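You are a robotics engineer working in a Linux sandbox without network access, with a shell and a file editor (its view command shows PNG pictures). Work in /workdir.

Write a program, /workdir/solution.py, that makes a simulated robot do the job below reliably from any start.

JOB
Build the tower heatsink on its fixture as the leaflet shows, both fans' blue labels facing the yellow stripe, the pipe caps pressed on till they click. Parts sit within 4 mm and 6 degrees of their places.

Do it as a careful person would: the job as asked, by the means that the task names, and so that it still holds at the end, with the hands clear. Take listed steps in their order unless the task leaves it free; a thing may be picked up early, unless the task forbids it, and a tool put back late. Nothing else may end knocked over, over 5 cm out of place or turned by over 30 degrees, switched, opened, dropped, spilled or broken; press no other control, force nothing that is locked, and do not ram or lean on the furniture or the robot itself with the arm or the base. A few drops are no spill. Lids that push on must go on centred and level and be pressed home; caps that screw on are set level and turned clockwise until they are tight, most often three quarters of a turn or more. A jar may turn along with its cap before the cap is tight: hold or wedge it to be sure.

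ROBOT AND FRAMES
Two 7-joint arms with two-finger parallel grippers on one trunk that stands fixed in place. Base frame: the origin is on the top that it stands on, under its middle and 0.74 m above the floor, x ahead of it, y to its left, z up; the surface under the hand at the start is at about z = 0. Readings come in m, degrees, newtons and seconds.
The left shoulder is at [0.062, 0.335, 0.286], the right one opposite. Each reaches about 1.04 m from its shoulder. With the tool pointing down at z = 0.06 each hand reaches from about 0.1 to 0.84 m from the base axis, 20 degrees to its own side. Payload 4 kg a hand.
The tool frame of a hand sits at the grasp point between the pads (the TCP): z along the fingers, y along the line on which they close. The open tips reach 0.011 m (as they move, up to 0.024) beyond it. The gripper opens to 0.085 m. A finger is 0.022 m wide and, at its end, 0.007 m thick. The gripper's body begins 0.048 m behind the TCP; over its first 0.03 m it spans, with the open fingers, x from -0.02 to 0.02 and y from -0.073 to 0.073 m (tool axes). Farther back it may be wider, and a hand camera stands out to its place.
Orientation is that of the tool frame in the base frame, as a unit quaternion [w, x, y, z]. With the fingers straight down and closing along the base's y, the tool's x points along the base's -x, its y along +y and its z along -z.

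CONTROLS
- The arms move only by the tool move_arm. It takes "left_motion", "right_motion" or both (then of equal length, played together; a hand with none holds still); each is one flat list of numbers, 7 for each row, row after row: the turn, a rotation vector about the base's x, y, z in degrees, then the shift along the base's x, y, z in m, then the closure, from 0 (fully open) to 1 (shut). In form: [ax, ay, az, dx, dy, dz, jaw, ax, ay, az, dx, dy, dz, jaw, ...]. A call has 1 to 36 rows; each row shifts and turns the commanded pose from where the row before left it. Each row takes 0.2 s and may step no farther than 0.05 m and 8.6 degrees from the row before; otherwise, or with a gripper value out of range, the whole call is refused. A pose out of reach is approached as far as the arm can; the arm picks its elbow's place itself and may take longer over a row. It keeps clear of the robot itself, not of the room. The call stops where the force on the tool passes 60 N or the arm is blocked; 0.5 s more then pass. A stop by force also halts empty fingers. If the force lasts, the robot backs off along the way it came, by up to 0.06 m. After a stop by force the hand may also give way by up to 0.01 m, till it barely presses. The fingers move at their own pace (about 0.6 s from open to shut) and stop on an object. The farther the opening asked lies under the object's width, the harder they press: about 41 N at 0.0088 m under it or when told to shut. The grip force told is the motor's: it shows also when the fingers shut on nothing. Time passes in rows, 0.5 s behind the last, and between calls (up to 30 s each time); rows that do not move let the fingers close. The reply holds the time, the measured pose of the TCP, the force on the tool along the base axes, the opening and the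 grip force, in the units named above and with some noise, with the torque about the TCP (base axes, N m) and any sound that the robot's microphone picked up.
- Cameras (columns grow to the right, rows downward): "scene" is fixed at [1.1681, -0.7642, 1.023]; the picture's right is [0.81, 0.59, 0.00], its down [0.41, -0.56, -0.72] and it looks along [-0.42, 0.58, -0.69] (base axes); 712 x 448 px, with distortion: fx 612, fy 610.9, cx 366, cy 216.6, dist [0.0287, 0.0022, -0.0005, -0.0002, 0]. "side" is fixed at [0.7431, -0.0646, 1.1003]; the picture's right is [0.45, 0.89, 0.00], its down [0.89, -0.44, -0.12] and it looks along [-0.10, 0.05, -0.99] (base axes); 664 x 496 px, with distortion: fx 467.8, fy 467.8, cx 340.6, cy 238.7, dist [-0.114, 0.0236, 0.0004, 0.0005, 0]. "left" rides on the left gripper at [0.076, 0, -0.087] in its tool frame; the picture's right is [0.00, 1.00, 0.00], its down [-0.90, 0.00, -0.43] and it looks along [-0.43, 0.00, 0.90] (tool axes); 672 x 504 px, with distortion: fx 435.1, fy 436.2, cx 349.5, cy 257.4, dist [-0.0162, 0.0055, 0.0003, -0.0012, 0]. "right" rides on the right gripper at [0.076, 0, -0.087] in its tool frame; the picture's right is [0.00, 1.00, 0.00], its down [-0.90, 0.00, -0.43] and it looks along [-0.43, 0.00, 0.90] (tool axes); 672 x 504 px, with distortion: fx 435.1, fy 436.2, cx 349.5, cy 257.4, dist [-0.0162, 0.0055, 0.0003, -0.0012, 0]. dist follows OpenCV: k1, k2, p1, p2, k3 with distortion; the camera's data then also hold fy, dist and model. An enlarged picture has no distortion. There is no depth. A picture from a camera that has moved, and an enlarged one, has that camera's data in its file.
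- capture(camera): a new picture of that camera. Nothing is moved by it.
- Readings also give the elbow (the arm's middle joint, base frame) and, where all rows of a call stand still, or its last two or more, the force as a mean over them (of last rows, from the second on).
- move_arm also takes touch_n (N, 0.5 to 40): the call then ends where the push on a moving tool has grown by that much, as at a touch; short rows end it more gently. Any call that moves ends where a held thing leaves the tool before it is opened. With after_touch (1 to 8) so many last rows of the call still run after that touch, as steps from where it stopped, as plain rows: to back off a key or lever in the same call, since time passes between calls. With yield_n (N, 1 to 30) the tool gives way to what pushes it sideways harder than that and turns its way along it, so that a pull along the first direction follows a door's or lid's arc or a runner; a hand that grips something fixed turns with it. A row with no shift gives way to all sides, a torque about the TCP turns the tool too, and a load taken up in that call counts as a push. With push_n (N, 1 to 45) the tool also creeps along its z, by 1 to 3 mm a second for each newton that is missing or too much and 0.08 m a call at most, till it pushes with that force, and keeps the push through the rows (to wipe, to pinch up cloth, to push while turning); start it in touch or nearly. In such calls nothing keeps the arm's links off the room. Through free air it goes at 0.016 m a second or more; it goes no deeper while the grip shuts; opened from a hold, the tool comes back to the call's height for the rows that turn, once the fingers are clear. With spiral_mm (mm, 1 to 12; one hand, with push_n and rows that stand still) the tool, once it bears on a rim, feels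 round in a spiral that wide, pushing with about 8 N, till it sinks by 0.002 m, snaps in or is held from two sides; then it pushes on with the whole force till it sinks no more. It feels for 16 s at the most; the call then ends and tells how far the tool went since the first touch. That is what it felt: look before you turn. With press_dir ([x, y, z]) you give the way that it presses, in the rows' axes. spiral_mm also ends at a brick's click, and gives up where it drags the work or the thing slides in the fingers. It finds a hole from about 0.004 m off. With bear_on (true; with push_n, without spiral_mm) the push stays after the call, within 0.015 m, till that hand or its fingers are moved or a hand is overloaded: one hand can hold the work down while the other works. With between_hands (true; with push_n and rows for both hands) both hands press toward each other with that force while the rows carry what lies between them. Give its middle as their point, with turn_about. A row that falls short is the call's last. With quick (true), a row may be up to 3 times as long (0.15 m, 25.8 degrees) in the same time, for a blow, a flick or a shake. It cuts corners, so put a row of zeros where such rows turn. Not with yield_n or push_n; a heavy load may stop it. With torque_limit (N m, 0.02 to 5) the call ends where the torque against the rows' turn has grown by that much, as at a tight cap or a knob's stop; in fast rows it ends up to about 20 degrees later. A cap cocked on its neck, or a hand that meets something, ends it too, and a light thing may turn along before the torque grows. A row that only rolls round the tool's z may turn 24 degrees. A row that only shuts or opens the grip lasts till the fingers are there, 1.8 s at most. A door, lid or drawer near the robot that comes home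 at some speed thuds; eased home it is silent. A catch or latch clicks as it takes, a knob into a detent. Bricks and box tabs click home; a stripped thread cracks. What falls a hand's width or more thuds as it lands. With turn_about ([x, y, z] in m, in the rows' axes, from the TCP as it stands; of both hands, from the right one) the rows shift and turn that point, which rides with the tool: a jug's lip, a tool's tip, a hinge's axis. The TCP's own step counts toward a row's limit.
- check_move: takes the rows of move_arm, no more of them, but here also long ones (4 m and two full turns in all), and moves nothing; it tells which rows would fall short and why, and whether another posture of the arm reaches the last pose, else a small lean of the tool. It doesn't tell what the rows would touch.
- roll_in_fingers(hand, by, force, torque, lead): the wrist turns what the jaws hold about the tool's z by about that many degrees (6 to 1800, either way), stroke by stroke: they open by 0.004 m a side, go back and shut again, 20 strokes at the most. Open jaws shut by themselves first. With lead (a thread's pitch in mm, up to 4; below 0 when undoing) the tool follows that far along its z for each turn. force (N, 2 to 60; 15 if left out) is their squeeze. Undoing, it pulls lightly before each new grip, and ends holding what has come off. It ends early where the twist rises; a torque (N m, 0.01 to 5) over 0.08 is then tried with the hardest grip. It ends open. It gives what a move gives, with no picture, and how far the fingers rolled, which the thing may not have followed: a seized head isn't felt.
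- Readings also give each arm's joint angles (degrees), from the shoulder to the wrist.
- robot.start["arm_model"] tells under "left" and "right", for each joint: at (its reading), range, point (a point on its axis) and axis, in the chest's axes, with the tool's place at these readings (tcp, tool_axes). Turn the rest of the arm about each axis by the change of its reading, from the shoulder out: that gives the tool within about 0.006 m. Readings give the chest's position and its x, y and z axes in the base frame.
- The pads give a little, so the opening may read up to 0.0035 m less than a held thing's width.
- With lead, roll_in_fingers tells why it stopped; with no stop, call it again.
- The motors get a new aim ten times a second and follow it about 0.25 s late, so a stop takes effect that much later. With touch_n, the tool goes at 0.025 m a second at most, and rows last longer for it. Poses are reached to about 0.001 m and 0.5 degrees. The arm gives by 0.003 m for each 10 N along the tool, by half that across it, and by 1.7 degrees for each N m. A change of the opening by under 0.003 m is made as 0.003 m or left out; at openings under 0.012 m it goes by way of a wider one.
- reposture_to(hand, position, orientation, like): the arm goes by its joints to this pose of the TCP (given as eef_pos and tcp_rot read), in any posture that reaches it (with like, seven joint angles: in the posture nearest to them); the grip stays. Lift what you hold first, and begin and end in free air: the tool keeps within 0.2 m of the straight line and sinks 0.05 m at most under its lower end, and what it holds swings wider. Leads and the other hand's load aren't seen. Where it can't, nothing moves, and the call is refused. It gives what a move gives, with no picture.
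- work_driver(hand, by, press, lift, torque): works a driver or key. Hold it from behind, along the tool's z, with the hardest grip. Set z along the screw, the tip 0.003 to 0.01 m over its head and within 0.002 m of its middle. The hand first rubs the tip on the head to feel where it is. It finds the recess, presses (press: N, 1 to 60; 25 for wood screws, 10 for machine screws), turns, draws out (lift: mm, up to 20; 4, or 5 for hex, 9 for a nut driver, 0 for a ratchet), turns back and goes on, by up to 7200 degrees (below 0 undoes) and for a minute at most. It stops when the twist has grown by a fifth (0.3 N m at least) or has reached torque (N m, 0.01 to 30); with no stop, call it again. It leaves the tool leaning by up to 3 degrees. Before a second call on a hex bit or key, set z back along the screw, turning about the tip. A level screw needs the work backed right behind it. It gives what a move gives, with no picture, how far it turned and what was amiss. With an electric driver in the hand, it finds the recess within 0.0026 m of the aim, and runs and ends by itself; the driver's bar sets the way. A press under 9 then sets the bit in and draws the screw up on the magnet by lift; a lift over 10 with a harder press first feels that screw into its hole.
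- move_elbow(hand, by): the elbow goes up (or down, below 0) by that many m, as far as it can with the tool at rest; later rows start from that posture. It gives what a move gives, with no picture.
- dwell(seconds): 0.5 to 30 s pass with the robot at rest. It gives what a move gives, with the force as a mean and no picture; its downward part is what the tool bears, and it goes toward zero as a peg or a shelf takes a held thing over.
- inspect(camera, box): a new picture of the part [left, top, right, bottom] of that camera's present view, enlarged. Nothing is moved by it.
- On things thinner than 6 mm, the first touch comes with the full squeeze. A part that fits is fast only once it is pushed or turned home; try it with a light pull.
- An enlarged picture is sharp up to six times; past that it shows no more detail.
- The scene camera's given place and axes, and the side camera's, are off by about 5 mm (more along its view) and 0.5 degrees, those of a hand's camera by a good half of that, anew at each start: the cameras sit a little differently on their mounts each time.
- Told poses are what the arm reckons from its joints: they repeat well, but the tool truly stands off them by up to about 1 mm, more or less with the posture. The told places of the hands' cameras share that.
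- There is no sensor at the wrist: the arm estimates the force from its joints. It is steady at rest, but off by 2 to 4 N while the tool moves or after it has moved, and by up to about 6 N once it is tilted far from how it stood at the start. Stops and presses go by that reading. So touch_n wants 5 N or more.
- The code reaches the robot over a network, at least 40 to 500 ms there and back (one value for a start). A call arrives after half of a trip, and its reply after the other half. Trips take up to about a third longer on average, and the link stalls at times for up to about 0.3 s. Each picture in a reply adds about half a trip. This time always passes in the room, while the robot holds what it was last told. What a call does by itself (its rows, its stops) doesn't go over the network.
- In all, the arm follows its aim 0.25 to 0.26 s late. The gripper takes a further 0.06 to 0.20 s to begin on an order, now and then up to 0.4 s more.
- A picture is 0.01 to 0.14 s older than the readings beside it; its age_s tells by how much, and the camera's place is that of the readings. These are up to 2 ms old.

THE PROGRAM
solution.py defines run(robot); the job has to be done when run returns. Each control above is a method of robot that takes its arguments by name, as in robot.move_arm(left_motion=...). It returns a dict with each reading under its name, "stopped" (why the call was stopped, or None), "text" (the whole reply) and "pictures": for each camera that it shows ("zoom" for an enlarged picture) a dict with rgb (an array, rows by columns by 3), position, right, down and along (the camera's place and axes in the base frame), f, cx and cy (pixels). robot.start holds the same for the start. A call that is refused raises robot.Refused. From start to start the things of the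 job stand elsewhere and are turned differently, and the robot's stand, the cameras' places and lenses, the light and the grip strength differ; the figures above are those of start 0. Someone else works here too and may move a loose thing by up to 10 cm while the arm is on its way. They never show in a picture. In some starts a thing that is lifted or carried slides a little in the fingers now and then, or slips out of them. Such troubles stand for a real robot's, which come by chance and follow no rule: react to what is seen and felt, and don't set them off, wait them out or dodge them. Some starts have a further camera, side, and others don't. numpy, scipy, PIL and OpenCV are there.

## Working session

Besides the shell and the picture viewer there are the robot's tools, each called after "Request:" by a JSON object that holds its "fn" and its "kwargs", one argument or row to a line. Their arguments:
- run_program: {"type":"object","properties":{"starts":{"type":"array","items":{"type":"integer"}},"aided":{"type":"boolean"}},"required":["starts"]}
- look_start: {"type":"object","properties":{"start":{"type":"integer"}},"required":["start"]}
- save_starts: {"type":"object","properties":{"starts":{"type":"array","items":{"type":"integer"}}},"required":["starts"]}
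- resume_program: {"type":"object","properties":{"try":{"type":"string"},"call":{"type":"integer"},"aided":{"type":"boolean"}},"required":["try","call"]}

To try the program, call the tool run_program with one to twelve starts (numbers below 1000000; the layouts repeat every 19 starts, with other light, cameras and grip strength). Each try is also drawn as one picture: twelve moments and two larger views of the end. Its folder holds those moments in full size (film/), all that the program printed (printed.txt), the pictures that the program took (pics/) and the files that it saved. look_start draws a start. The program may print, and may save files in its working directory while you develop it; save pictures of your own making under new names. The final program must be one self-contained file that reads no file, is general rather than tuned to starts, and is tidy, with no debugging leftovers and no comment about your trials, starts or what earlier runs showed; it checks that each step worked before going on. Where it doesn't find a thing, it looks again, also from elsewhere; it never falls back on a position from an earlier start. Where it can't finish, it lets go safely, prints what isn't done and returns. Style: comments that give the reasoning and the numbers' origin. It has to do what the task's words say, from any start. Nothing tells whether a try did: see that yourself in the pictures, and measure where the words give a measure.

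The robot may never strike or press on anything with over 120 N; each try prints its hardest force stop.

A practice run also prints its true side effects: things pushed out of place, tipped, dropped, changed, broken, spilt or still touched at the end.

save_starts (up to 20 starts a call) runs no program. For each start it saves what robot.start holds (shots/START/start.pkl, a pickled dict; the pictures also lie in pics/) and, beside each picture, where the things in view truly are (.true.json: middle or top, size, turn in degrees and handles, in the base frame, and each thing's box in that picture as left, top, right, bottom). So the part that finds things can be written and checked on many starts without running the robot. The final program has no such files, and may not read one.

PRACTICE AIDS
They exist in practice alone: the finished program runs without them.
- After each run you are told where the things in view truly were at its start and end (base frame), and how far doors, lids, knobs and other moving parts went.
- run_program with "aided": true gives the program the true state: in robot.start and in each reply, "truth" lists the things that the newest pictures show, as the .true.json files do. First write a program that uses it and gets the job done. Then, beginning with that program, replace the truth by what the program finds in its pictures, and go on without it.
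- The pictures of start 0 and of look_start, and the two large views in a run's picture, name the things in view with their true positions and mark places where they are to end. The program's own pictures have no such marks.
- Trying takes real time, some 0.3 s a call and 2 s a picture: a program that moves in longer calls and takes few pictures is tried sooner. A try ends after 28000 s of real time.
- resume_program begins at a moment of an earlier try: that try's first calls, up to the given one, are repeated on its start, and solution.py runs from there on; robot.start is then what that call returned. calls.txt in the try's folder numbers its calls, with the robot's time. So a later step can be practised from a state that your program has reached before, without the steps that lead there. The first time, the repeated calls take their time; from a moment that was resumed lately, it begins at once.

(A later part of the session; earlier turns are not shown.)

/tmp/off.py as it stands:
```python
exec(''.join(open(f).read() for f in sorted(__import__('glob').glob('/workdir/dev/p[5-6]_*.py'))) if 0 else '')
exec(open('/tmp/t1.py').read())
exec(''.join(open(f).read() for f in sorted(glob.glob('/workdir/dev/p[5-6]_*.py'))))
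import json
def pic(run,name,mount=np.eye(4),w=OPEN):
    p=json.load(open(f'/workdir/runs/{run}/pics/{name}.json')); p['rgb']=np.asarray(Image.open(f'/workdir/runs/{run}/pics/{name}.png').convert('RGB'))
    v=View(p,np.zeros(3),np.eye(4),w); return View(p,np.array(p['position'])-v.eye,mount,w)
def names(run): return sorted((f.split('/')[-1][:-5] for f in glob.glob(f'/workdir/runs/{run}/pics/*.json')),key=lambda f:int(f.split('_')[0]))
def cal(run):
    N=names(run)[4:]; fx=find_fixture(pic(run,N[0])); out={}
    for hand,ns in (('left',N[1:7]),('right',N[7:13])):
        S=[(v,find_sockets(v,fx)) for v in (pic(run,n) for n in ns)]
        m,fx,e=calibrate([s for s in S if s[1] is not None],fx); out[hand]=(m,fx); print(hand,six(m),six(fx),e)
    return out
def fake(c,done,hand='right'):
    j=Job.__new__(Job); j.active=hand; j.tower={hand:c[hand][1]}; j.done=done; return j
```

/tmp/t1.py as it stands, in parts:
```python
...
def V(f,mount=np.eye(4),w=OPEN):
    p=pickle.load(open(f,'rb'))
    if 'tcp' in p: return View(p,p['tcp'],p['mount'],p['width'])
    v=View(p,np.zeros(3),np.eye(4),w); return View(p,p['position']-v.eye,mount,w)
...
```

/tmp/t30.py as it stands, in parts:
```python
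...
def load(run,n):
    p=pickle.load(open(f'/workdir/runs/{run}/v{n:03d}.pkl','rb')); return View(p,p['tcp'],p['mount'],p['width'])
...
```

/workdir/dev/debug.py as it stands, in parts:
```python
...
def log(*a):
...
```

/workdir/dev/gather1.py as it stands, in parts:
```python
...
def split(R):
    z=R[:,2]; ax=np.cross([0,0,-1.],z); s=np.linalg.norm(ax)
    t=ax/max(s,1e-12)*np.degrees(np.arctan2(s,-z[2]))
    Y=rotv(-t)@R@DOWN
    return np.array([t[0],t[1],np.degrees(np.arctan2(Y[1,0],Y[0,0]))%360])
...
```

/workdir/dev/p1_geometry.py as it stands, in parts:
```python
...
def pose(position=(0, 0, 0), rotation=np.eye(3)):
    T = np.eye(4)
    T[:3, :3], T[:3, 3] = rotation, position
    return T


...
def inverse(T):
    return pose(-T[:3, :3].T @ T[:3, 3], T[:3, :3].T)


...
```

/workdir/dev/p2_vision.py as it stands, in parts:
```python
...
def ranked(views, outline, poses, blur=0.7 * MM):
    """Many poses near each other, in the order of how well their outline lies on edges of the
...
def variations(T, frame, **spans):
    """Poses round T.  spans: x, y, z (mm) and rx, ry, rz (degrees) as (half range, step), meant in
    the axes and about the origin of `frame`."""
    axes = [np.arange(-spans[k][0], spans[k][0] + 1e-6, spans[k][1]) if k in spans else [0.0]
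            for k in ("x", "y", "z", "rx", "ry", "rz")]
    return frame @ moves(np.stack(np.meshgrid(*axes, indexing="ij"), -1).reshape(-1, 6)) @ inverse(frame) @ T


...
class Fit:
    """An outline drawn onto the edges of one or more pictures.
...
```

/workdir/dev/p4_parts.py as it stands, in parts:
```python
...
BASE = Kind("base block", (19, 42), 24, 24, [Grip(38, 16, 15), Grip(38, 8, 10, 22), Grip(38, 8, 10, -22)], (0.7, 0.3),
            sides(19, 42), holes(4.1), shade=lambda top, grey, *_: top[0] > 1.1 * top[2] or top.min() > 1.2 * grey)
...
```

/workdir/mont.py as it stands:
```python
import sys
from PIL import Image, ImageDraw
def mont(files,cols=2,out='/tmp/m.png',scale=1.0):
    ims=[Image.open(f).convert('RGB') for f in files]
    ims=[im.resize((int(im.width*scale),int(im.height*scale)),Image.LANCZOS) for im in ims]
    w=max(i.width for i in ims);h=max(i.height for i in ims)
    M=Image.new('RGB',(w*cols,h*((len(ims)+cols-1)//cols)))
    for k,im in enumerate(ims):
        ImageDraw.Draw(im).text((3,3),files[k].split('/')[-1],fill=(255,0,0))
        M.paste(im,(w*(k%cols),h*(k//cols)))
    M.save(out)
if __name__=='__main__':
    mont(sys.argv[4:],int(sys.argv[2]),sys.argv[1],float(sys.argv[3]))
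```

```bash
cd /workdir/runs/060_start107; grep -v -e survey -e sift log.txt | sed -n '/#71/,/could not be made/p' | cut -c1-230;  grep -v "      mv" log.txt | grep -v -e survey -e sift | sed -n '1,/---- heat/p' | cut -c1-150 | tail -8; python3 /workdir/mont.py /tmp/m.png 3 0.7 o063_seated.jpg o070_askew.jpg o071_close.jpg o072_held.jpg o073_held.jpg o074_held.jpg
```

```text
close heat pipe [411.2 -61.5   5.5  -3.4  -0.1   5.7] q 0.97/0.97 #71
      mv r 478.5 [409.3 -37.7  42.6] d [ 0.5 -0.5  0.3] F [-3.  -2.1  1. ] w 23.7 q [47 47 -2 91 18 56 35]  
      mv r 480.3 [409.5 -39.   26.6] d [ 0.6 -0.8  1.9] F [-2.4  0.3  3.9] w 23.7 q [47 49 -2 92 18 53 34] {'touch_n': 9} 
      mv r 482.0 [410.2 -38.7  26.8] d [0.7 0.3 0.2] F [-1.2 -1.1  3.6] w 8.0 q [47 49 -2 92 18 53 34]  
      mv r 483.7 [408.9 -39.2  55.2] d [-0.6 -0.2 -1.4] F [-1.  -3.   0.2] w 8.0 q [47 46 -3 92 18 57 35]  
      mv r 491.6 [508.7  12.  145. ] d [-0.1  0.3 -2.1] F [-0.7 -3.5  0.3] w 8.0 q [-14  61 -29 106 -80  51 160]  
      mv r 492.6 [508.7  12.2 145.4] d [-0.1  0.5 -1.7] F [-0.8 -3.7  0.5] w 8.0 q [-14  61 -29 106 -80  51 160]  
held heat pipe [-0.   0.4  2.3 -0.2  0.2  0. ] q 0.98/1.00 #72
      mv r 494.4 [550.6  10.6 148.6] d [ 0.2 -0.2 -0.8] F [-1.6 -3.3  1.2] w 8.0 q [-12  62 -27  98 -75  54 152]  
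      mv r 498.7 [549.9  11.4 131.7] d [-0.5  0.6  2.3] F [-2.7 -3.4  1.6] w 8.0 q [-12  64 -27  97 -76  53 154] {'touch_n': 7} ["stopped in row 17 (right hand): the force on the tool changed by as much as was asked; the commanded
entry True 10.3 [-2.7 -3.4  1.6]
seat True 10.3 [-2.7 -3.4  1.6] [-0.5  0.7 10.3 -0.1 -0.  -0. ]
      mv r 500.2 [550.1  10.4 139.9] d [ 0.2 -1.   0.2] F [-1.8 -4.3  1.1] w 8.0 q [-12  63 -27  97 -75  53 152]  
      mv r 501.6 [508.5  11.4 139.7] d [ 0.6 -1.  -0. ] F [-0.6 -1.2  2.5] w 8.0 q [-14  62 -29 106 -80  51 160]  
held heat pipe [-1.3 -0.  -0.  -0.  -3.   0. ] q 0.62/0.22 #73
      mv r 503.4 [478.2  12.1 160.4] d [ 0.3 -1.   0.7] F [ 0.  -2.7  2.5] w 8.0 q [-15  58 -31 112 -83  49 164]  
held heat pipe [-2.3 -0.  -0.   0.1 -2.4 -0. ] q 0.59/0.11 #74
TROUBLE the heat pipe could not be made out in the fingers [478.2  12.1 160.4 -81.4 -79.4 -62.5]
askew base block True [564.5 -73.   41.9  -0.    0.   90.1] 3 [566.3 -60.2  19.9   7.1  -7.4  89.7] q 0.45/0.15 #51
askew base block True [506.9 -48.1  42.2  -0.    0.    0.1] 3 [501.6 -36.9  17.6   0.4   0.6  -0.3] q 0.55/0.17 #54
close base block [ 657.5 -173.9   30.1   -0.     0.     2.5] q 0.98/1.00 #56
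close base block [ 657.5 -173.9   30.    -0.     0.     2.5] q 1.00/1.00 #57
TROUBLE the base block slipped out of the fingers [551.8   1.1  69.  128.4 126.2   1.1]
seated base block [-0.6 -2.4  0.5 -0.1 -0.  -1.2] q 0.75/1.00 #58
seated base block [ 0.2 -2.7  0.4 -0.1 -0.  -0.1] q 0.75/1.00 #59
---- heat pipe [0, 33, 0] 369.8
```

View /tmp/m.png

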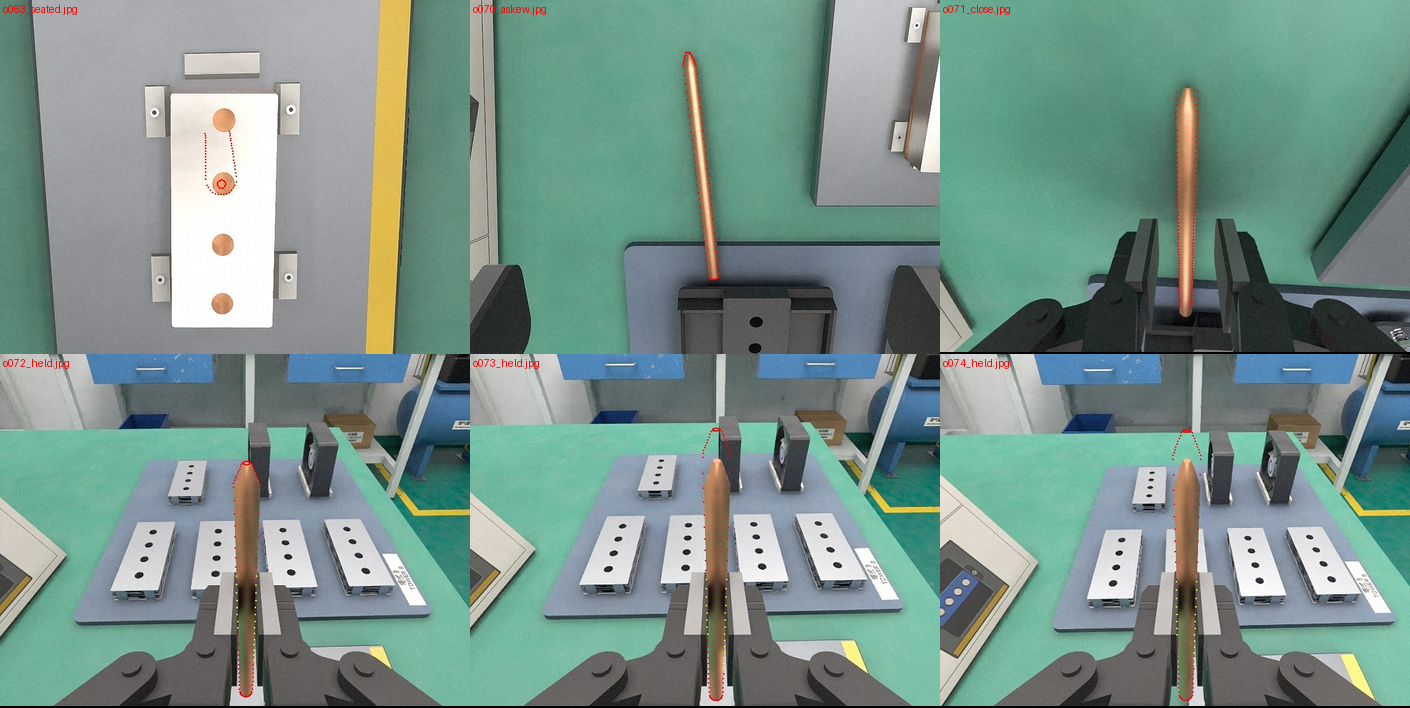

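```bash
cd /workdir/runs/060_start107; python3 /workdir/mont.py /tmp/m.png 2 0.9 o058_seated.jpg o059_seated.jpg; cd /workdir; python3 - <<'EOF'
import glob,re,numpy as np,collections
Q=collections.defaultdict(list)
for d in glob.glob('runs/04[4-9]*')+glob.glob('runs/05*')+glob.glob('runs/06*'):
    try: L=[l for l in open(d+'/log.txt') if not l.startswith('      mv')]
    except: continue
    for a,b,c in zip(L,L[1:],L[2:]+['----']):
        m=re.match(r'seated (.*?) \[(.*)\] q ([\d.]+)/([\d.]+)',b)
        if m and c.startswith('----') and not a.startswith(('TROUBLE','seated')): Q[m.group(1)].append([*np.abs(np.array(m.group(2).split(),float)),float(m.group(3)),float(m.group(4))])
np.set_printoptions(precision=2,suppress=True,linewidth=170)
for k,v in Q.items():
    v=np.array(v); print(k,len(v),'max off',v[:,:6].max(0),'q min/5%/med',np.percentile(v[:,6],[0,5,50]),'weak',np.percentile(v[:,7],[0,5,50]))
EOF
```

```text
base block 45 max off [0.7 0.9 1.  0.1 0.1 0.5] q min/5%/med [0.88 0.97 1.  ] weak [0.93 1.   1.  ]
heat pipe 173 max off [1.2 1.8 0.  0.  0.  0. ] q min/5%/med [0.76 0.88 0.96] weak [0.76 0.78 0.94]
spring bracket 37 max off [1.5 1.  0.7 0.3 0.3 0.4] q min/5%/med [0.66 0.67 0.77] weak [0.38 0.49 0.64]
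fan cradle 38 max off [1.4 0.8 1.1 0.2 0.3 0.5] q min/5%/med [0.88 0.9  0.94] weak [0.75 0.75 0.88]
fin pack 199 max off [1.9 1.5 2.3 0.4 0.2 1.4] q min/5%/med [0.82 0.87 0.96] weak [0.65 0.82 1.  ]
fan 79 max off [1.4 3.1 0.9 0.2 0.5 0.6] q min/5%/med [0.66 0.72 0.86] weak [0.53 0.84 1.  ]
top cover 39 max off [1.5 0.8 2.  0.5 0.1 0.4] q min/5%/med [0.92 0.92 1.  ] weak [1. 1. 1.]
pipe cap 156 max off [1.8 1.7 0.  0.  0.  0. ] q min/5%/med [0.75 1.   1.  ] weak [0.7 1.  1. ]
```

View /tmp/m.png

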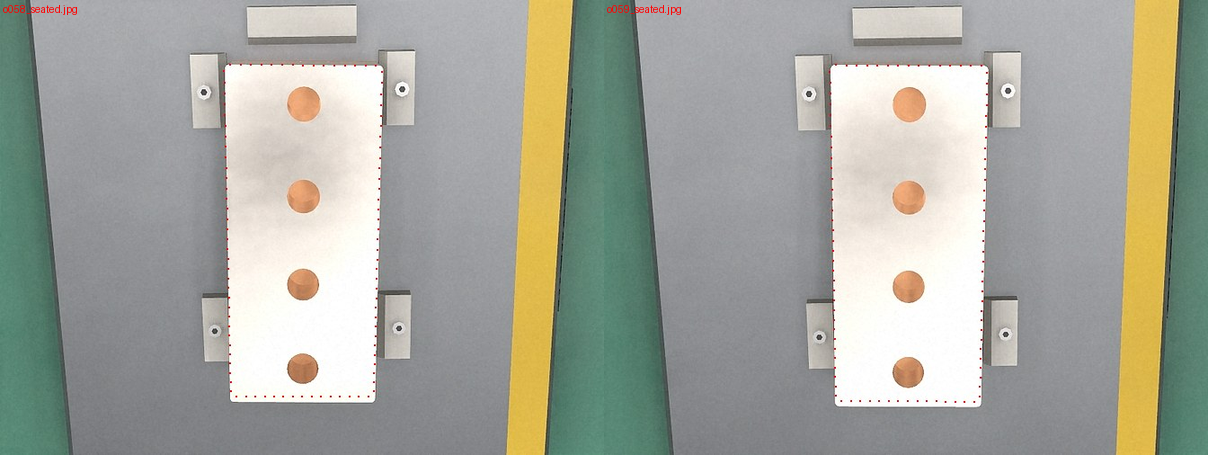

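```bash
cd /workdir; cat > /tmp/t5.py <<'EOF'
exec(open('/tmp/off.py').read())
import re
out=[]
for d in sorted(glob.glob('runs/04[4-9]*')+glob.glob('runs/05[5]*')+glob.glob('runs/06*')):
    try: L=open(d+'/log.txt').read(); S=pickle.load(open(d+'/state.pkl','rb'))
    except: continue
    for m in re.finditer(r'seated base block .*#(\d+)',L):
        v=V(f'{d}/v{int(m.group(1)):03d}.pkl'); seat=np.array(S[0]['tower']['right'])@pose(Z*.024)
        g=ranked([v],BASE.outline,variations(seat,seat,x=(3,.75),y=(3,.75)))[0]; f=Fit([v],BASE.outline,g,[2,2,1.5,1,1,2])
        out.append((round(f.support,2),round(f.weakest,2),round(np.linalg.norm((inverse(seat)@f.pose)[:3,3])*1e3,1),d[5:]))
for o in sorted(out)[:9]: print(*o)
print(len(out),sorted(o[2] for o in out)[-8:])
EOF
python3 /tmp/t5.py; cat runs/060*/log.txt | grep -v "      mv" | grep -A1 "askew heat pipe True" | grep -v "^--" | awk '/^askew heat pipe True/{if(p)print p,"REJ"; p=$0; next} {if(p){print p,($1=="close"||$1=="not")?"ok":"REJ"}; p=""}' | sed 's/askew heat pipe True \[[^]]*\]//' | sort -t q -k2 | awk '{k=$0; gsub(/ +/," ",k); print k}' | awk -F'q ' '{split($2,a,"[/ ]"); if (a[1]>0.45 && (a[2]<0.62||a[1]<0.66)) print}' | head -40
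```

```text
0.15 0.0 2.9 044_start119
0.17 0.0 2.8 044_start119
0.23 0.0 3.2 044_start119
0.72 0.17 2.7 060_start107
0.73 0.25 2.7 060_start107
0.94 1.0 0.7 044_start114
0.98 0.93 0.4 047_start125
0.98 1.0 0.2 055_start138
0.98 1.0 0.4 047_start127
50 [np.float64(0.9), np.float64(0.9), np.float64(1.2), np.float64(2.7), np.float64(2.7), np.float64(2.8), np.float64(2.9), np.float64(3.2)]
 3 [494.5 30.1 23.2 1.2 1.2 91.6] q 0.49/0.29 #83 REJ
 3 [ 352. 3. 1. 0.1 -3.4 -179.3] q 0.55/0.28 #109 REJ
 3 [352. 3. 1.1 -0.2 0. 0.6] q 0.55/0.42 #98 REJ
 3 [351.8 1.4 0.7 0.9 -0. 0.2] q 0.56/0.34 #103 REJ
 3 [ 351.8 2.8 1.5 -0. -3. -179.2] q 0.58/0.32 #58 REJ
 3 [351.8 2.9 1.2 -0. 0.1 0.6] q 0.58/0.52 #135 ok
 3 [ 351.9 3.1 1.4 -0.2 -2.5 -179.2] q 0.59/0.48 #132 REJ
 3 [635.5 51.1 22.9 -15. 6.6 -63.1] q 0.61/0.59 #213 ok
 3 [657.9 39. 15. -6.7 7.2 -85. ] q 0.62/0.51 #189 ok
 3 [404.5 1.4 1.9 0. 4.1 179.6] q 0.63/0.52 #112 ok
 3 [657.8 38.9 14.8 -7.3 6.1 -84.9] q 0.64/0.60 #210 ok
 3 [657.7 39.1 14.4 -6.1 7.5 -85. ] q 0.65/0.56 #139 ok
 3 [404. -0.1 1.5 0.8 -0.1 -0.8] q 0.67/0.49 #80 REJ
 3 [634.1 50.3 24.2 10.2 16.3 115.1] q 0.68/0.58 #124 ok
 3 [659.2 40.3 14.4 -7.8 7.6 -85.3] q 0.69/0.56 #40 ok
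 3 [658.5 39. 13.6 -6.5 6.8 -84.9] q 0.70/0.61 #142 ok
 3 [659.6 40.4 14.9 -8.5 7.9 -85.3] q 0.72/0.57 #37 ok
```

```bash
cd /workdir && wc -l dev/*.py && cat dev/p6_job.py
```

```text
    12 dev/cases.py
    65 dev/core0.py
    29 dev/debug.py
    35 dev/drops.py
    35 dev/flip.py
    99 dev/gather1.py
    18 dev/gather2.py
    43 dev/inject.py
   123 dev/p1_geometry.py
   339 dev/p2_vision.py
    63 dev/p3_fixture.py
   311 dev/p4_parts.py
   195 dev/p5_hand.py
   504 dev/p6_job.py
  1871 total


# ------------------------------------------------------------------ the job

# The leaflet's order, with each part's place (mm) beside and above the seat of its sort.  Pipes and
# caps go in from the far end, so that the right hand always has room on its own side.
STEPS = ([(BASE, 0, 0, 0)] + [(PIPE, 0, y, 0) for y in HOLES] + [(BRACKET, 0, 0, 0), (CRADLE, 0, 0, 0)]
         + [(FIN, 0, 0, 14 * n) for n in range(5)] + [(FAN, -35, 0, 0), (FAN, 35, 0, 0), (COVER, 0, 0, 0)]
         + [(CAP, 0, y, 0) for y in HOLES])

FROM_ABOVE = attitude(180, 25)      # the camera looks straight down

# Boxes (low corner, high corner; the tower's frame) that the hand has to keep out of.
BENCH = ([-1, -1, -1], [1, 1, 0])
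LEAFLET = [([-1, -0.3, 0], [-0.22 - 0.75 * z, 0.3, z]) for z in np.arange(0.02, 0.25, 0.02)]       # it leans back


class Job:
    def __init__(self, robot):
        self.left, self.right = Hand(robot, "left"), Hand(robot, "right")
        self.active = None
        self.tower = {}                         # the tower's foot on the fixture, as each arm reckons it
        self.known = defaultdict(list)          # for each kind, where loose ones were last seen
        self.done = 0                           # how many of the steps are built

    def use(self, hand):
        if self.active not in (None, hand):
            self.active.park()
        self.active = hand

    # -------------------------------------------------------------- getting ready

    def prepare(self):
        for hand in (self.left, self.right):
            hand.set_opening(OPEN)
            hand.park()
        self.use(self.left)
        fixture = self.find_fixture(self.left)
        for hand in (self.left, self.right):
            self.use(hand)
            fixture = self.tower[hand] = self.calibrate(hand, fixture)

    def find_fixture(self, hand):
        for x, y in ((0.52, 0), (0.52, 0.2), (0.52, -0.15), (0.65, 0), (0.45, 0.08)):
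            fixture = find_fixture(hand.look_from(np.array([x, y, 0]), FROM_ABOVE, 0.45))
            if fixture is not None:
                return fixture
        raise Trouble("the fixture was not found")

    def calibrate(self, hand, fixture):
        """The camera is up to 5 mm off its told place, more than any hole forgives.  Turning the
        hand over the fixture shows that error, and shifting it shows the camera's roll.
        Good pictures agree to about 0.1 mm; if they do not, all are taken again from a little aside."""
        results = []
        for aside in (0, 0.02, -0.02):
            sightings = []
            for spin, lean, shift in ((180, 0, 0), (90, 0, 0), (0, 0, 0.06), (0, 0, -0.06), (0, 36, 0), (0, 0, 0)):
                rotation = attitude(hand.inward + spin * hand.side, lean)
                view = hand.look_from(fixture[:3, 3], rotation, 0.3, 0.055, X * (shift + aside))
                pixels = find_sockets(view, fixture)
                if pixels is not None:
                    sightings.append((view, pixels))
            if len(sightings) >= 5:
                results.append(calibrate(sightings, fixture))
                log("cal", hand.name, len(sightings), six(results[-1][0]), six(results[-1][1]), round(results[-1][2], 3))  # dev
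                if results[-1][2] < 0.3:
                    break
        if results:
            hand.mount, fixture, misfit = min(results, key=lambda result: result[2])
            if misfit < 1:
                return fixture
        raise Trouble(f"the {hand.name} camera could not be calibrated on the fixture")

    # -------------------------------------------------------------- keeping clear

    def room(self, points, *more):
        """How far each point is from what has been built, and from further boxes."""
        boxes = [([0, 0, -1], [0, 0, -1]), *more]
        for kind, *place in STEPS[:self.done]:
            top = np.array(place) * MM + Z * kind.seat
            boxes.append((top - [*kind.half, kind.height], top + [*kind.half, 0]))
        low, high = np.moveaxis(np.array(boxes), 1, 0)[:, :, None]
        points = apply(inverse(self.tower[self.active]), points)
        return np.linalg.norm(points - np.clip(points, low, high), axis=-1).min(0)

    def in_sight(self, eye, kind, part):
        """Whether over a third of a part's length is seen clear of the tower.  The tower's own parts
        are not to be taken, but a pipe that has fallen across the base is."""
        points = apply(part, np.outer(np.linspace(-1, 1, 7), Y) * kind.half[1])
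        return sum(self.room(np.linspace(point, eye, 100)).min() > 0.006 for point in points) >= 3

    def overlap(self, tool, opening):
        """By how many mm in all the hand would cut into the tower, the bench and the leaflet."""
        balls = hand_balls(opening)
        return np.ceil(np.maximum(balls[:, 3] - self.room(apply(tool, balls[:, :3]), BENCH, *LEAFLET), 0).sum() / MM)

    # -------------------------------------------------------------- finding

    def candidates(self, kind, home, other, lost):
        """Places to try: those seen before, then what searches from ever other places turn up, beginning
        where a part was `lost`.  Gives the kind (standing or fallen), the pose, and whether it was seen clearly."""
        while self.known[kind]:
            yield kind, self.known[kind].pop(0), True
        searches = [(home, 0, 0.29), (home, 0.06, 0.14), (home, 0, 0), (home, -0.12, 0.18), (home, -0.04, 0.42),
                    (other, 0.06, 0.2), (other, -0.08, 0.3)]
        searches = [(hand, self.tower[hand][:3, 3] + [ahead, aside * hand.side, 0]) for hand, ahead, aside in searches]
        studied = defaultdict(list)
        for hand, point in [(self.active, lost)] * (lost is not None) + searches:
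            self.use(hand)
            view = hand.look_from(point * [1, 1, 0], FROM_ABOVE, 0.45)
            near = point if point is lost else None
            standing = self.sightings(kind, view, RAILS if kind is BRACKET else MAT, near)
            self.known[kind] = [T for support, T in standing if support > 0.62]
            while self.known[kind]:
                yield kind, self.known[kind].pop(0), True
            doubtful = [(kind, T) for support, T in standing if support <= 0.62][:5]
            for state in kind.fallen + [kind] * (kind is BRACKET):
                doubtful += [(state, T) for _, T in self.sightings(state, view, MAT, near)[:5]]
            for state in kind.fallen + [kind]:
                doubtful += [(state, T) for _, T in self.sightings(state, view, FIXTURE_TOP, near)[:2]]
            doubtful = [(state, T) for state, T in doubtful
                        if all(np.linalg.norm(T[:3, 3] - before[:3, 3]) > 0.005 for before in studied[state])]
            self.use(hand)
            hand.reach(view.tool)
            for state, T in self.sift(hand, doubtful)[:4]:
                studied[state].append(T)
                yield state, T, False

    def sightings(self, kind, view, ground, near):
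        """What a picture shows of this kind at that height, the clearest first.  If a part was lost
        `near` a point, only what lies round there counts, for it may be in the way of the next one."""
        def away(part, point):
            return 0 if point is None else np.linalg.norm(part[:2, 3] - point[:2])

        def allowed(part):
            on_fixture = away(part, self.tower[self.active][:3, 3]) < 0.11
            return ((on_fixture or ground < FIXTURE_TOP) and away(part, near) < 0.18
                    and self.in_sight(view.eye, kind, part))

        return sorted(find(kind, view, ground, allowed), key=lambda sighting: away(sighting[1], near) - sighting[0])

    def sift(self, hand, sightings):
        """Those sightings that an enlarged picture from the same place bears out, best first."""
        kept = []
        for kind, seen in sightings:
            view = hand.look(seen[:3, 3], kind.half[1] + 0.035)
            fit = fit_askew(kind, [view], seen)
            log("sift", kind.name, kind.half / MM, six(seen), six(fit.pose), quality(fit), view, kind, fit)  # dev
            if fit.support > 0.75 * kind.sure[0]:
                kept.append((fit.support - kind.sure[0] + 0.3 * fit.weakest, kind, seen))
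        return [sighting[1:] for sighting in sorted(kept, key=lambda sighting: -sighting[0])]

    def spot(self, kind, hand, part):
        """Looks closely where a part is thought to be, at that height.  Gives the fit and the picture."""
        view = hand.look(part[:3, 3] - Z * min(kind.height, 0.06) / 2, kind.half[1] + 0.028)
        fit = fit_near(kind, view, part, 8)
        if kind.half[0] > 0.015 and fit.support < 0.85:         # a corner may rest on a neighbour
            tilted = Fit([view], kind.outline, fit.pose, [3, 3, 3, 5, 5, 3], reaches=(3.0, 2.0, 1.0, 0.5))
            fit = tilted if tilted.support > fit.support + 0.1 else fit
        log("close", kind.name, six(fit.pose), quality(fit), view, kind, fit)  # dev
        return fit, view

    def study(self, kind, hand, seen):
        """Measures a part from up to three sides, whatever its height and slant.  Gives its pose,
        or None if there is none, and the pictures."""
        views = []
        for spin in (0, 90, 180, 135, 45, -45):
            rotation = attitude(hand.inward + spin * hand.side, 3)
            tool = facing(seen[:3, 3], rotation, 0.32)
            if len(views) < 3 and self.in_sight((tool @ CAMERA)[:3, 3], kind, seen) and not self.overlap(tool, OPEN):
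                views.append(hand.look_from(seen[:3, 3], rotation, 0.32, kind.half[1] + 0.035))
        if len(views) < 2:
            return None, views
        fit = fit_askew(kind, views, seen)
        log("askew", kind.name, kind is not kind.standing, six(seen), len(views), six(fit.pose), quality(fit), views[0], kind, fit)  # dev
        sunk = self.tower[hand][2, 3] - FIXTURE_TOP + kind.height - fit.pose[2, 3]       # into the bench
        shade = np.mean([kind.looks_right(view, fit.pose) for view in views])       # metal glares from some sides
        if kind.matches(fit) and sunk < 0.005 and shade >= 0.5 and self.in_sight(views[0].eye, kind, fit.pose):
            return shifted(fit.pose, Z * max(0.0, sunk)), views
        return None, views

    def label_side(self, hand, fan):
        """A fan's pose with x pointing out of its label; None if no label shows."""
        for named in sorted((fan, fan @ HALF_TURN), key=lambda T: abs(yaw_of(T))):
            middle = apply(named, [0.0125, 0, -0.04])
            if shows_label(hand.look_from(middle, named[:3, :3] @ attitude(180, -15), 0.28, 0.06), named):
                return named
        return None

    # -------------------------------------------------------------- taking

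    def holds(self, kind, hand, part):
        """Ways to take a part for which there is room, best first: its pose (named as the way
        needs it), a grip, and the tool's pose in the part's frame."""
        ways = []
        for grip in kind.grips:
            if kind.round:
                pairs = [(flat_pose(part[:3, 3], spin * hand.side), hand.inward) for spin in (0, 90, 45, -45)]
            elif kind is FAN:           # its label fixes its name, but the camera may be on either side
                pairs = [(part, yaw) for yaw in ((0, 180) if abs(wrap(yaw_of(part))) > 110 else (180, 0))]
            elif kind is LYING_FAN:     # the camera's side will be up; shifting it turns that side inward
                pairs = [(part, yaw) for yaw in ((270,) if grip.lean else (270, 0, 180, 90))]
            else:
                if kind in (LYING_PIPE, LYING_CAP):         # only the right arm can then bring it to the tower
                    pairs = [(part, 270), (part, 90)][:2 if grip.then else hand is self.right]
                else:
                    pairs = [(part, hand.inward), (part @ HALF_TURN, hand.inward)]
                pairs.sort(key=lambda pair: abs(wrap(yaw_of(pair[0]) + pair[1] - hand.inward)))
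            ways += [(named, grip, grip.tool(yaw)) for named, yaw in pairs]
        return [(named, grip, tool) for named, grip, tool in ways if not self.overlap(named @ tool, grip.opening)]

    def take_as_seen(self, kind, hand, seen):
        """The short way, for a part that stands level on its mat; tells whether the hand now holds it."""
        ways = self.holds(kind, hand, seen)
        if not ways or np.linalg.norm(seen[:2, 3] - self.tower[hand][:2, 3]) < 0.15:
            return False
        part, grip, tool = ways[0]
        aside = X * 0.035 * kind.round      # else pipes hide each other, and a wrong height does not show
        if not hand.reach(shifted(part @ tool, Z * (grip.depth + 0.09) + aside)):
            return False
        fit, view = self.spot(kind, hand, part)
        part = fit.pose
        if not (kind.matches(fit) and kind.looks_right(view, part)):
            return False
        if kind is FAN and not (apply(inverse(part), view.eye)[0] > 0.03 and shows_label(view, part)):
            part = self.label_side(hand, part)
        return part is not None and self.grasp(kind, hand, part, 1.5 * MM)

    def take_after_study(self, kind, hand, seen):
        """The long way, for a part that has been dropped or moved."""
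        hand.withdraw(0.12, rest=0)         # before the fingers open
        part, views = self.study(kind, hand, seen)
        if kind is FAN and part is not None:
            part = self.label_side(hand, part)
        if kind is LYING_FAN and part is not None:
            part = top_side(views, part)
            log("top side", six(part))  # dev
        if part is None or not self.grasp(kind, hand, part, 4 * MM):
            return False
        if kind is LYING_PIPE and way_out(views, part).any():
            log("way out", way_out(views, part) / MM)  # dev
            hand.feel(shifted(hand.aim, way_out(views, part) + Z * 0.002), 3 * MM, 9)
            hand.let_go()
            raise Setback("the heat pipe had to be drawn out from under another part")
        return True

    def grasp(self, kind, hand, seen, agree):
        """Takes a part, unless a last look from just above finds it more than `agree` off or
        something is in the fingers' way at every grip."""
        for part, grip, tool in self.holds(kind, hand, seen):
            back = part[:3, 2] * (grip.depth + 0.015)
            if not hand.reach(shifted(part @ tool, back), grip.opening):
                log("not reached", six(hand.pose), six(part @ tool))  # dev
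                continue
            fit, _ = self.spot(kind, hand, part)
            again, there = fit.pose, kind.matches(fit, 0.8)         # the fingers hide some of it
            if not there or np.linalg.norm(again[:3, 3] - part[:3, 3]) > agree:
                return False
            hand.settle(shifted(again @ tool, back))
            if hand.feel(again @ tool, 3 * MM, 9) and hand.offset(again @ tool)[0] > grip.short:
                log("touched at pick", six(hand.pose), six(again @ tool))  # dev
                hand.go(shifted(hand.pose, back), step=5 * MM)
                continue
            self.close_on(kind, hand, again, grip, tool)
            return True
        return False

    def close_on(self, kind, hand, part, grip, tool):
        held = inverse(hand.pose) @ part
        held[1, 3] = inverse(tool)[1, 3]        # the pads centre it
        hand.set_opening(0)
        if abs(hand.width - grip.width) > 4 * MM:
            hand.set_opening(grip.opening)
            raise Setback(f"the fingers did not close on the {kind.name}")
        if not grip.then:
            kind, held, part = kind.standing, held @ kind.upright, part @ kind.upright
        hand.load = Load(kind, grip, held, part)

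    def lay_ready(self, hand):
        """Sets the held part down where there is room for its proper grip: on the bench between the
        fixture and the leaflet, but the thin bracket jutting out over the fixture's corner."""
        load, kind, (lean, spin) = hand.load, hand.load.kind, hand.load.grip.then
        rest = pose(rotation=turn(X * -lean * hand.side) @ attitude(hand.inward + spin * hand.side)) @ load.held
        corners = np.array([[x, y, z] for x in (-1, 1) for y in (-1, 1) for z in (-1, 0)]) * [*kind.half, kind.height]
        corners = apply(rest, corners)
        if lean:
            load.hang = np.linalg.norm(corners, axis=1).max()
        rest = shifted(rest, -np.array([*corners.mean(0)[:2], corners[:, 2].min()]))
        spots = [[-0.146, aside * hand.side, -FIXTURE_TOP] for aside in (0, 0.04, 0.08)]
        if kind is BRACKET:
            spots = [[-0.055, 0.062 * hand.side, 0]]
        places = [self.tower[hand] @ shifted(rest, spot) for spot in spots]
        self.set_down(hand, min(places, key=lambda place: self.overlap(place @ inverse(load.held), load.grip.opening)))

    def pick(self, kind, lost):
        """Takes a loose part with the hand on whose side it is; gives that hand."""
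        home, other = (self.left, self.right) if kind in (FIN, FAN) else (self.right, self.left)
        for state, seen, sure in self.candidates(kind, home, other, lost):
            across = (seen[1, 3] - self.tower[home][1, 3]) * other.side
            hand = other if across > 0.1 else home
            self.use(hand)
            if (sure and self.take_as_seen(state, hand, seen)) or self.take_after_study(state, hand, seen):
                hand.go(shifted(hand.aim, Z * 0.03), step=6 * MM, rest=0)       # out of the rack, clear of neighbours
                if hand.load.grip.then:
                    self.lay_ready(hand)
                    raise Setback(f"the {kind.name} had to be set down for a better grip")
                return hand
        raise Trouble(f"no loose {kind.name} was found that could be taken")

    def measure_load(self, hand, felt=False):
        """Measures how the part, which is about upright, sits in the fingers; tells whether that worked.
        It can slide along the pads and turn between them.  With a round part one picture cannot tell a
        slide down from one sideways: it is taken to be down, unless its height has been `felt`."""
        load, kind = hand.load, hand.load.kind
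        expected = hand.pose @ load.held
        view = hand.look(expected[:3, 3] - Z * min(kind.height, 0.04) / 2, 1 if kind is PIPE else kind.half[1] + 0.018)
        pads = pose(apply(view.tool, Z * 0.012), attitude(to_angles(view.tool[:3, :3], 0)[2]))
        if kind.round:
            slack = [3, 1, 0, 0.7, 2, 0] if felt else [0.3, 1, 3, 0.7, 2, 0]
            spans = dict(ry=(6, 0.2) if kind is PIPE else (15, 3), **{"x" if felt else "z": (10, 0.4)})
            reaches, blur = (1.5, 0.8, 0.5), 0.4 * MM
        else:
            slack, spans = [2, 1, 2, 2 if kind is CRADLE else 0.5, 2, 0.7], dict(x=(9, 1), z=(12, 1), ry=(12, 1))
            reaches, blur = (2.0, 1.0, 0.5), 0.7 * MM
        fit = Fit([view], kind.held_outline, view.tool @ load.held, slack, pads, reaches)
        if fit.support < 0.9 or fit.weakest < 0.7:
            guess = ranked([view], kind.held_outline, variations(fit.pose, pads, **spans), blur)[0]
            wide = Fit([view], kind.held_outline, guess, slack, pads, reaches[1:])
            fit = wide if wide.support > fit.support + 0.03 else fit
        log("held", kind.name, six(inverse(pads) @ fit.pose @ inverse(view.tool @ load.held) @ pads), quality(fit), view, kind, fit)  # dev
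        if kind.matches(fit):
            load.held = inverse(view.tool) @ fit.pose
        return kind.matches(fit)

    # -------------------------------------------------------------- putting in

    def seat(self, kind, hand, place):
        return self.tower[hand] @ pose(place + Z * kind.seat)

    def put(self, hand, place):
        """Lowers the held part to its seat by touch and lets go."""
        load, kind = hand.load, hand.load.kind
        seat, ahead = self.seat(kind, hand, place), self.tower[hand][:3, 0]
        # How high above its seat a part first meets something: the locators, the base's top, the
        # top of the fins, and for all else the pipes' tips.
        entry = {BASE: 0.008, PIPE: 0.020, FAN: 0.080}.get(kind, PIPE.seat - place[2] - kind.seat + kind.height)
        outward = ahead * np.sign(place[0]) * 2.5 * MM          # keeps a fan clear of the fins
        hover = shifted(seat, Z * (entry + 0.008) + outward)
        plain = ahead * -0.042 * (kind is PIPE)                 # a pipe's end shows badly over its bore
        tolerance = {PIPE: 0.007, CAP: 0.007, FIN: 0.005, COVER: 0.005}.get(kind, 0.0035)

        def above_seat():
            return (hand.pose @ load.held)[2, 3] - seat[2, 3]

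        hand.travel(shifted(hover, plain) @ inverse(load.held))
        hand.clicks, felt = 0, False
        for _ in range(4):
            if not self.measure_load(hand, felt):
                hand.go(shifted(hand.aim, Z * 0.02 - ahead * 0.03), rest=2)       # before another background
                if not self.measure_load(hand, felt):
                    raise Setback(f"the {kind.name} could not be made out in the fingers")
            hand.settle(hover @ inverse(load.held))
            if kind is FAN:
                touched = hand.lower(above_seat() - 0.016, 4 * MM)
                if not touched:
                    hand.settle(shifted(seat, Z * 0.016 + outward * 0.1) @ inverse(load.held))
                    touched = hand.lower(0.008, 1.2 * MM)
            else:
                touched = hand.lower(min(0.02, above_seat() - 0.002), 1.2 * MM)
            log("entry", touched, round(above_seat() / MM, 1), hand.reading("force"))  # dev
            if not touched and above_seat() > 0.005:
                touched = hand.lower(above_seat() - 0.003, 3 * MM)
            if not touched:
                touched = hand.lower(above_seat() + 0.006, 0.6 * MM, 6)
            log("seat", touched, round(above_seat() / MM, 1), hand.reading("force"), six(inverse(seat) @ hand.pose @ load.held))  # dev
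            if kind is PIPE and abs(above_seat() - entry) < 0.012:      # it stands on the base's top
                load.held = load.held @ pose(Z * (entry - above_seat()))
                if felt:
                    hand.move(push_n=8, spiral_mm=4, press_dir=[0, 0, -1], rest=3)
                    log("spiral", round(above_seat() / MM, 1))  # dev
                felt = True
            if kind is FIN and 0.002 < above_seat() < 0.005:            # on the walls of the fans' pockets, 3 mm high
                centred = hand.pose[:3, 3]
                hand.move(push_n=8, spiral_mm=2, press_dir=[0, 0, -1], rest=3)
                hand.nudge((centred - hand.pose[:3, 3]) * [0.7, 0.7, 0], rest=2)      # it drags the stack by its play
                log("spiral", round(above_seat() / MM, 1))  # dev
            if above_seat() < tolerance:
                return hand.let_go()
            hand.rise(max(0.002, entry + 0.008 - above_seat()), step=4 * MM)
            hand.go(shifted(hand.aim, plain), rest=2)
        raise Setback(f"the {kind.name} would not go down to its seat")

    def press(self, hand, seat):
        """Presses a cap with the shut fingertips, harder step by step, until it clicks.  It takes up
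        to 45 N, and the arm gives 0.3 mm for each newton."""
        above = pose(seat[:3, 3] + Z * (tip_reach(0) + 0.01), attitude(hand.inward))
        hand.rise(0.03)
        for _ in range(3):
            hand.go(shifted(above, Z * 0.015), opening=0, rest=4)
            hand.settle(above)
            hand.lower(0.016, 1 * MM)
            log("on cap", round((hand.pose[2, 3] - tip_reach(0) - seat[2, 3]) / MM, 1), hand.clicks)  # dev
            start, rest = hand.pose[:3, 3], hand.reading("force")
            for _ in range(12):
                push = hand.reading("force")[2] - rest[2]
                if push > (15 if hand.clicks else 50):
                    break
                drift = (hand.pose[:3, 3] - start) * [1, 1, 0]
                hand.nudge(-Z * min(0.003, (54 - push) * 0.3 * MM) - drift, step=1.5 * MM, rest=2)
                log("press", round((hand.pose[2, 3] - tip_reach(0) - seat[2, 3]) / MM, 1), hand.reading("force"), drift / MM, hand.clicks)  # dev
            hand.nudge(Z * 0.025, step=3 * MM)
            if hand.clicks:
                return
        raise Trouble("a pipe cap did not click")

    def is_seated(self, kind, hand, place):
        """Looks whether a part sits in its place, from a second side if the first leaves doubt."""
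        seat = self.seat(kind, hand, place)
        point, radius = seat[:3, 3], max(kind.half[1], 0.03) + 0.015
        hand.withdraw(0.245, 0.05)
        hand.move(shifted(hand.aim, X * 0.03 * (kind in (PIPE, BRACKET))), opening=OPEN, rest=3)
        for side in (None, 180, hand.inward):
            view = hand.look(point, radius) if side is None else hand.look_from(point, attitude(side, 10), 0.28, radius)
            if kind.round:
                fit = fit_near(kind, view, seat, 4, kind.rim_outline)
            else:
                guess = ranked([view], kind.rim_outline, variations(seat, seat, x=(3, 0.75), y=(3, 0.75)))[0]
                fit = Fit([view], kind.rim_outline, guess, [2, 2, 1.5, 1, 1, 2])
            off = inverse(seat) @ fit.pose
            log("seated", kind.name, six(off), quality(fit), view, kind, fit)  # dev
            if (fit.support > (0.68 if kind.round else 0.55) and np.linalg.norm(off[:3, 3]) < 0.004
                    and np.linalg.norm(turn_vector(off[:3, :3])) < 6 and kind.looks_right(view, fit.pose)):
                if kind is BASE:        # its locators leave it some play, and all else goes by the base
                    shift = inverse(seat) @ Fit([view], kind.outline, seat, [2, 2, 0, 0, 0, 2]).pose
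                    self.tower = {h: T @ shift for h, T in self.tower.items()}
                return True
        return False

    # -------------------------------------------------------------- letting go and going on

    def set_down(self, hand, place):
        """Stands the held part on the bench, by touch."""
        hand.travel(shifted(place, Z * 0.035) @ inverse(hand.load.held), wary=True)
        hand.lower(0.05, 2 * MM, 6)
        hand.let_go()
        hand.nudge(-0.04 * hand.pose[:3, 2], step=5 * MM)

    def clear_away(self, hand):
        """After a trouble: a held part goes back where it came from, and the empty hand goes up."""
        if hand.load:
            try:
                hand.rise(max(0.0, CROSSING + hand.load.hang - hand.pose[2, 3]), step=8 * MM)
                self.set_down(hand, hand.load.origin)
            except Setback as setback:
                print("While putting a part back,", setback)
                if hand.load:
                    hand.lower(0.3, 4 * MM)
                    hand.let_go()
        hand.withdraw(0.25, 0.02, step=0.015)
        hand.set_opening(OPEN)

    def build(self, kind, place):
        """One step of the leaflet, begun again after a setback."""
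        lost = None
        for _ in range(8):
            try:
                hand = self.pick(kind, lost)
                self.put(hand, place)
            except Setback as setback:
                print("Setback:", setback)
                log("TROUBLE", setback, six(self.active.pose))  # dev
                hand = self.active
                lost = (hand.load.origin if hand.load else hand.pose)[:3, 3]
                over_tower = np.linalg.norm(lost[:2] - self.tower[hand][:2, 3]) < 0.12 and not hand.load
                self.clear_away(hand)
                self.known[kind] = []
                if not (over_tower and self.is_seated(kind, hand, place)):      # it may have slid home
                    continue
            if kind is CAP:
                self.press(hand, self.seat(kind, hand, place))
            if not self.is_seated(kind, hand, place):
                raise Trouble(f"the {kind.name} is not seen in its place")
            return
        raise Trouble(f"the {kind.name} could not be put in")


def run(robot):
    job = Job(robot)
    try:
        job.prepare()
        for kind, *place in STEPS:
            log("----", kind.name, place, job.active.reply["time"], job)  # dev
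            job.build(kind, np.array(place) * MM)
            job.done += 1
        print("The heatsink is built.")
    except (Trouble, robot.Refused) as trouble:
        log("FAILED", trouble)  # dev
        print(f"Not finished: {trouble}.  Not built in:", ", ".join(step[0].name for step in STEPS[job.done:]))
    if job.active:
        try:
            job.clear_away(job.active)
            job.active.park()
        except (Trouble, robot.Refused) as trouble:
            print("The hand could not be parked:", trouble)
```

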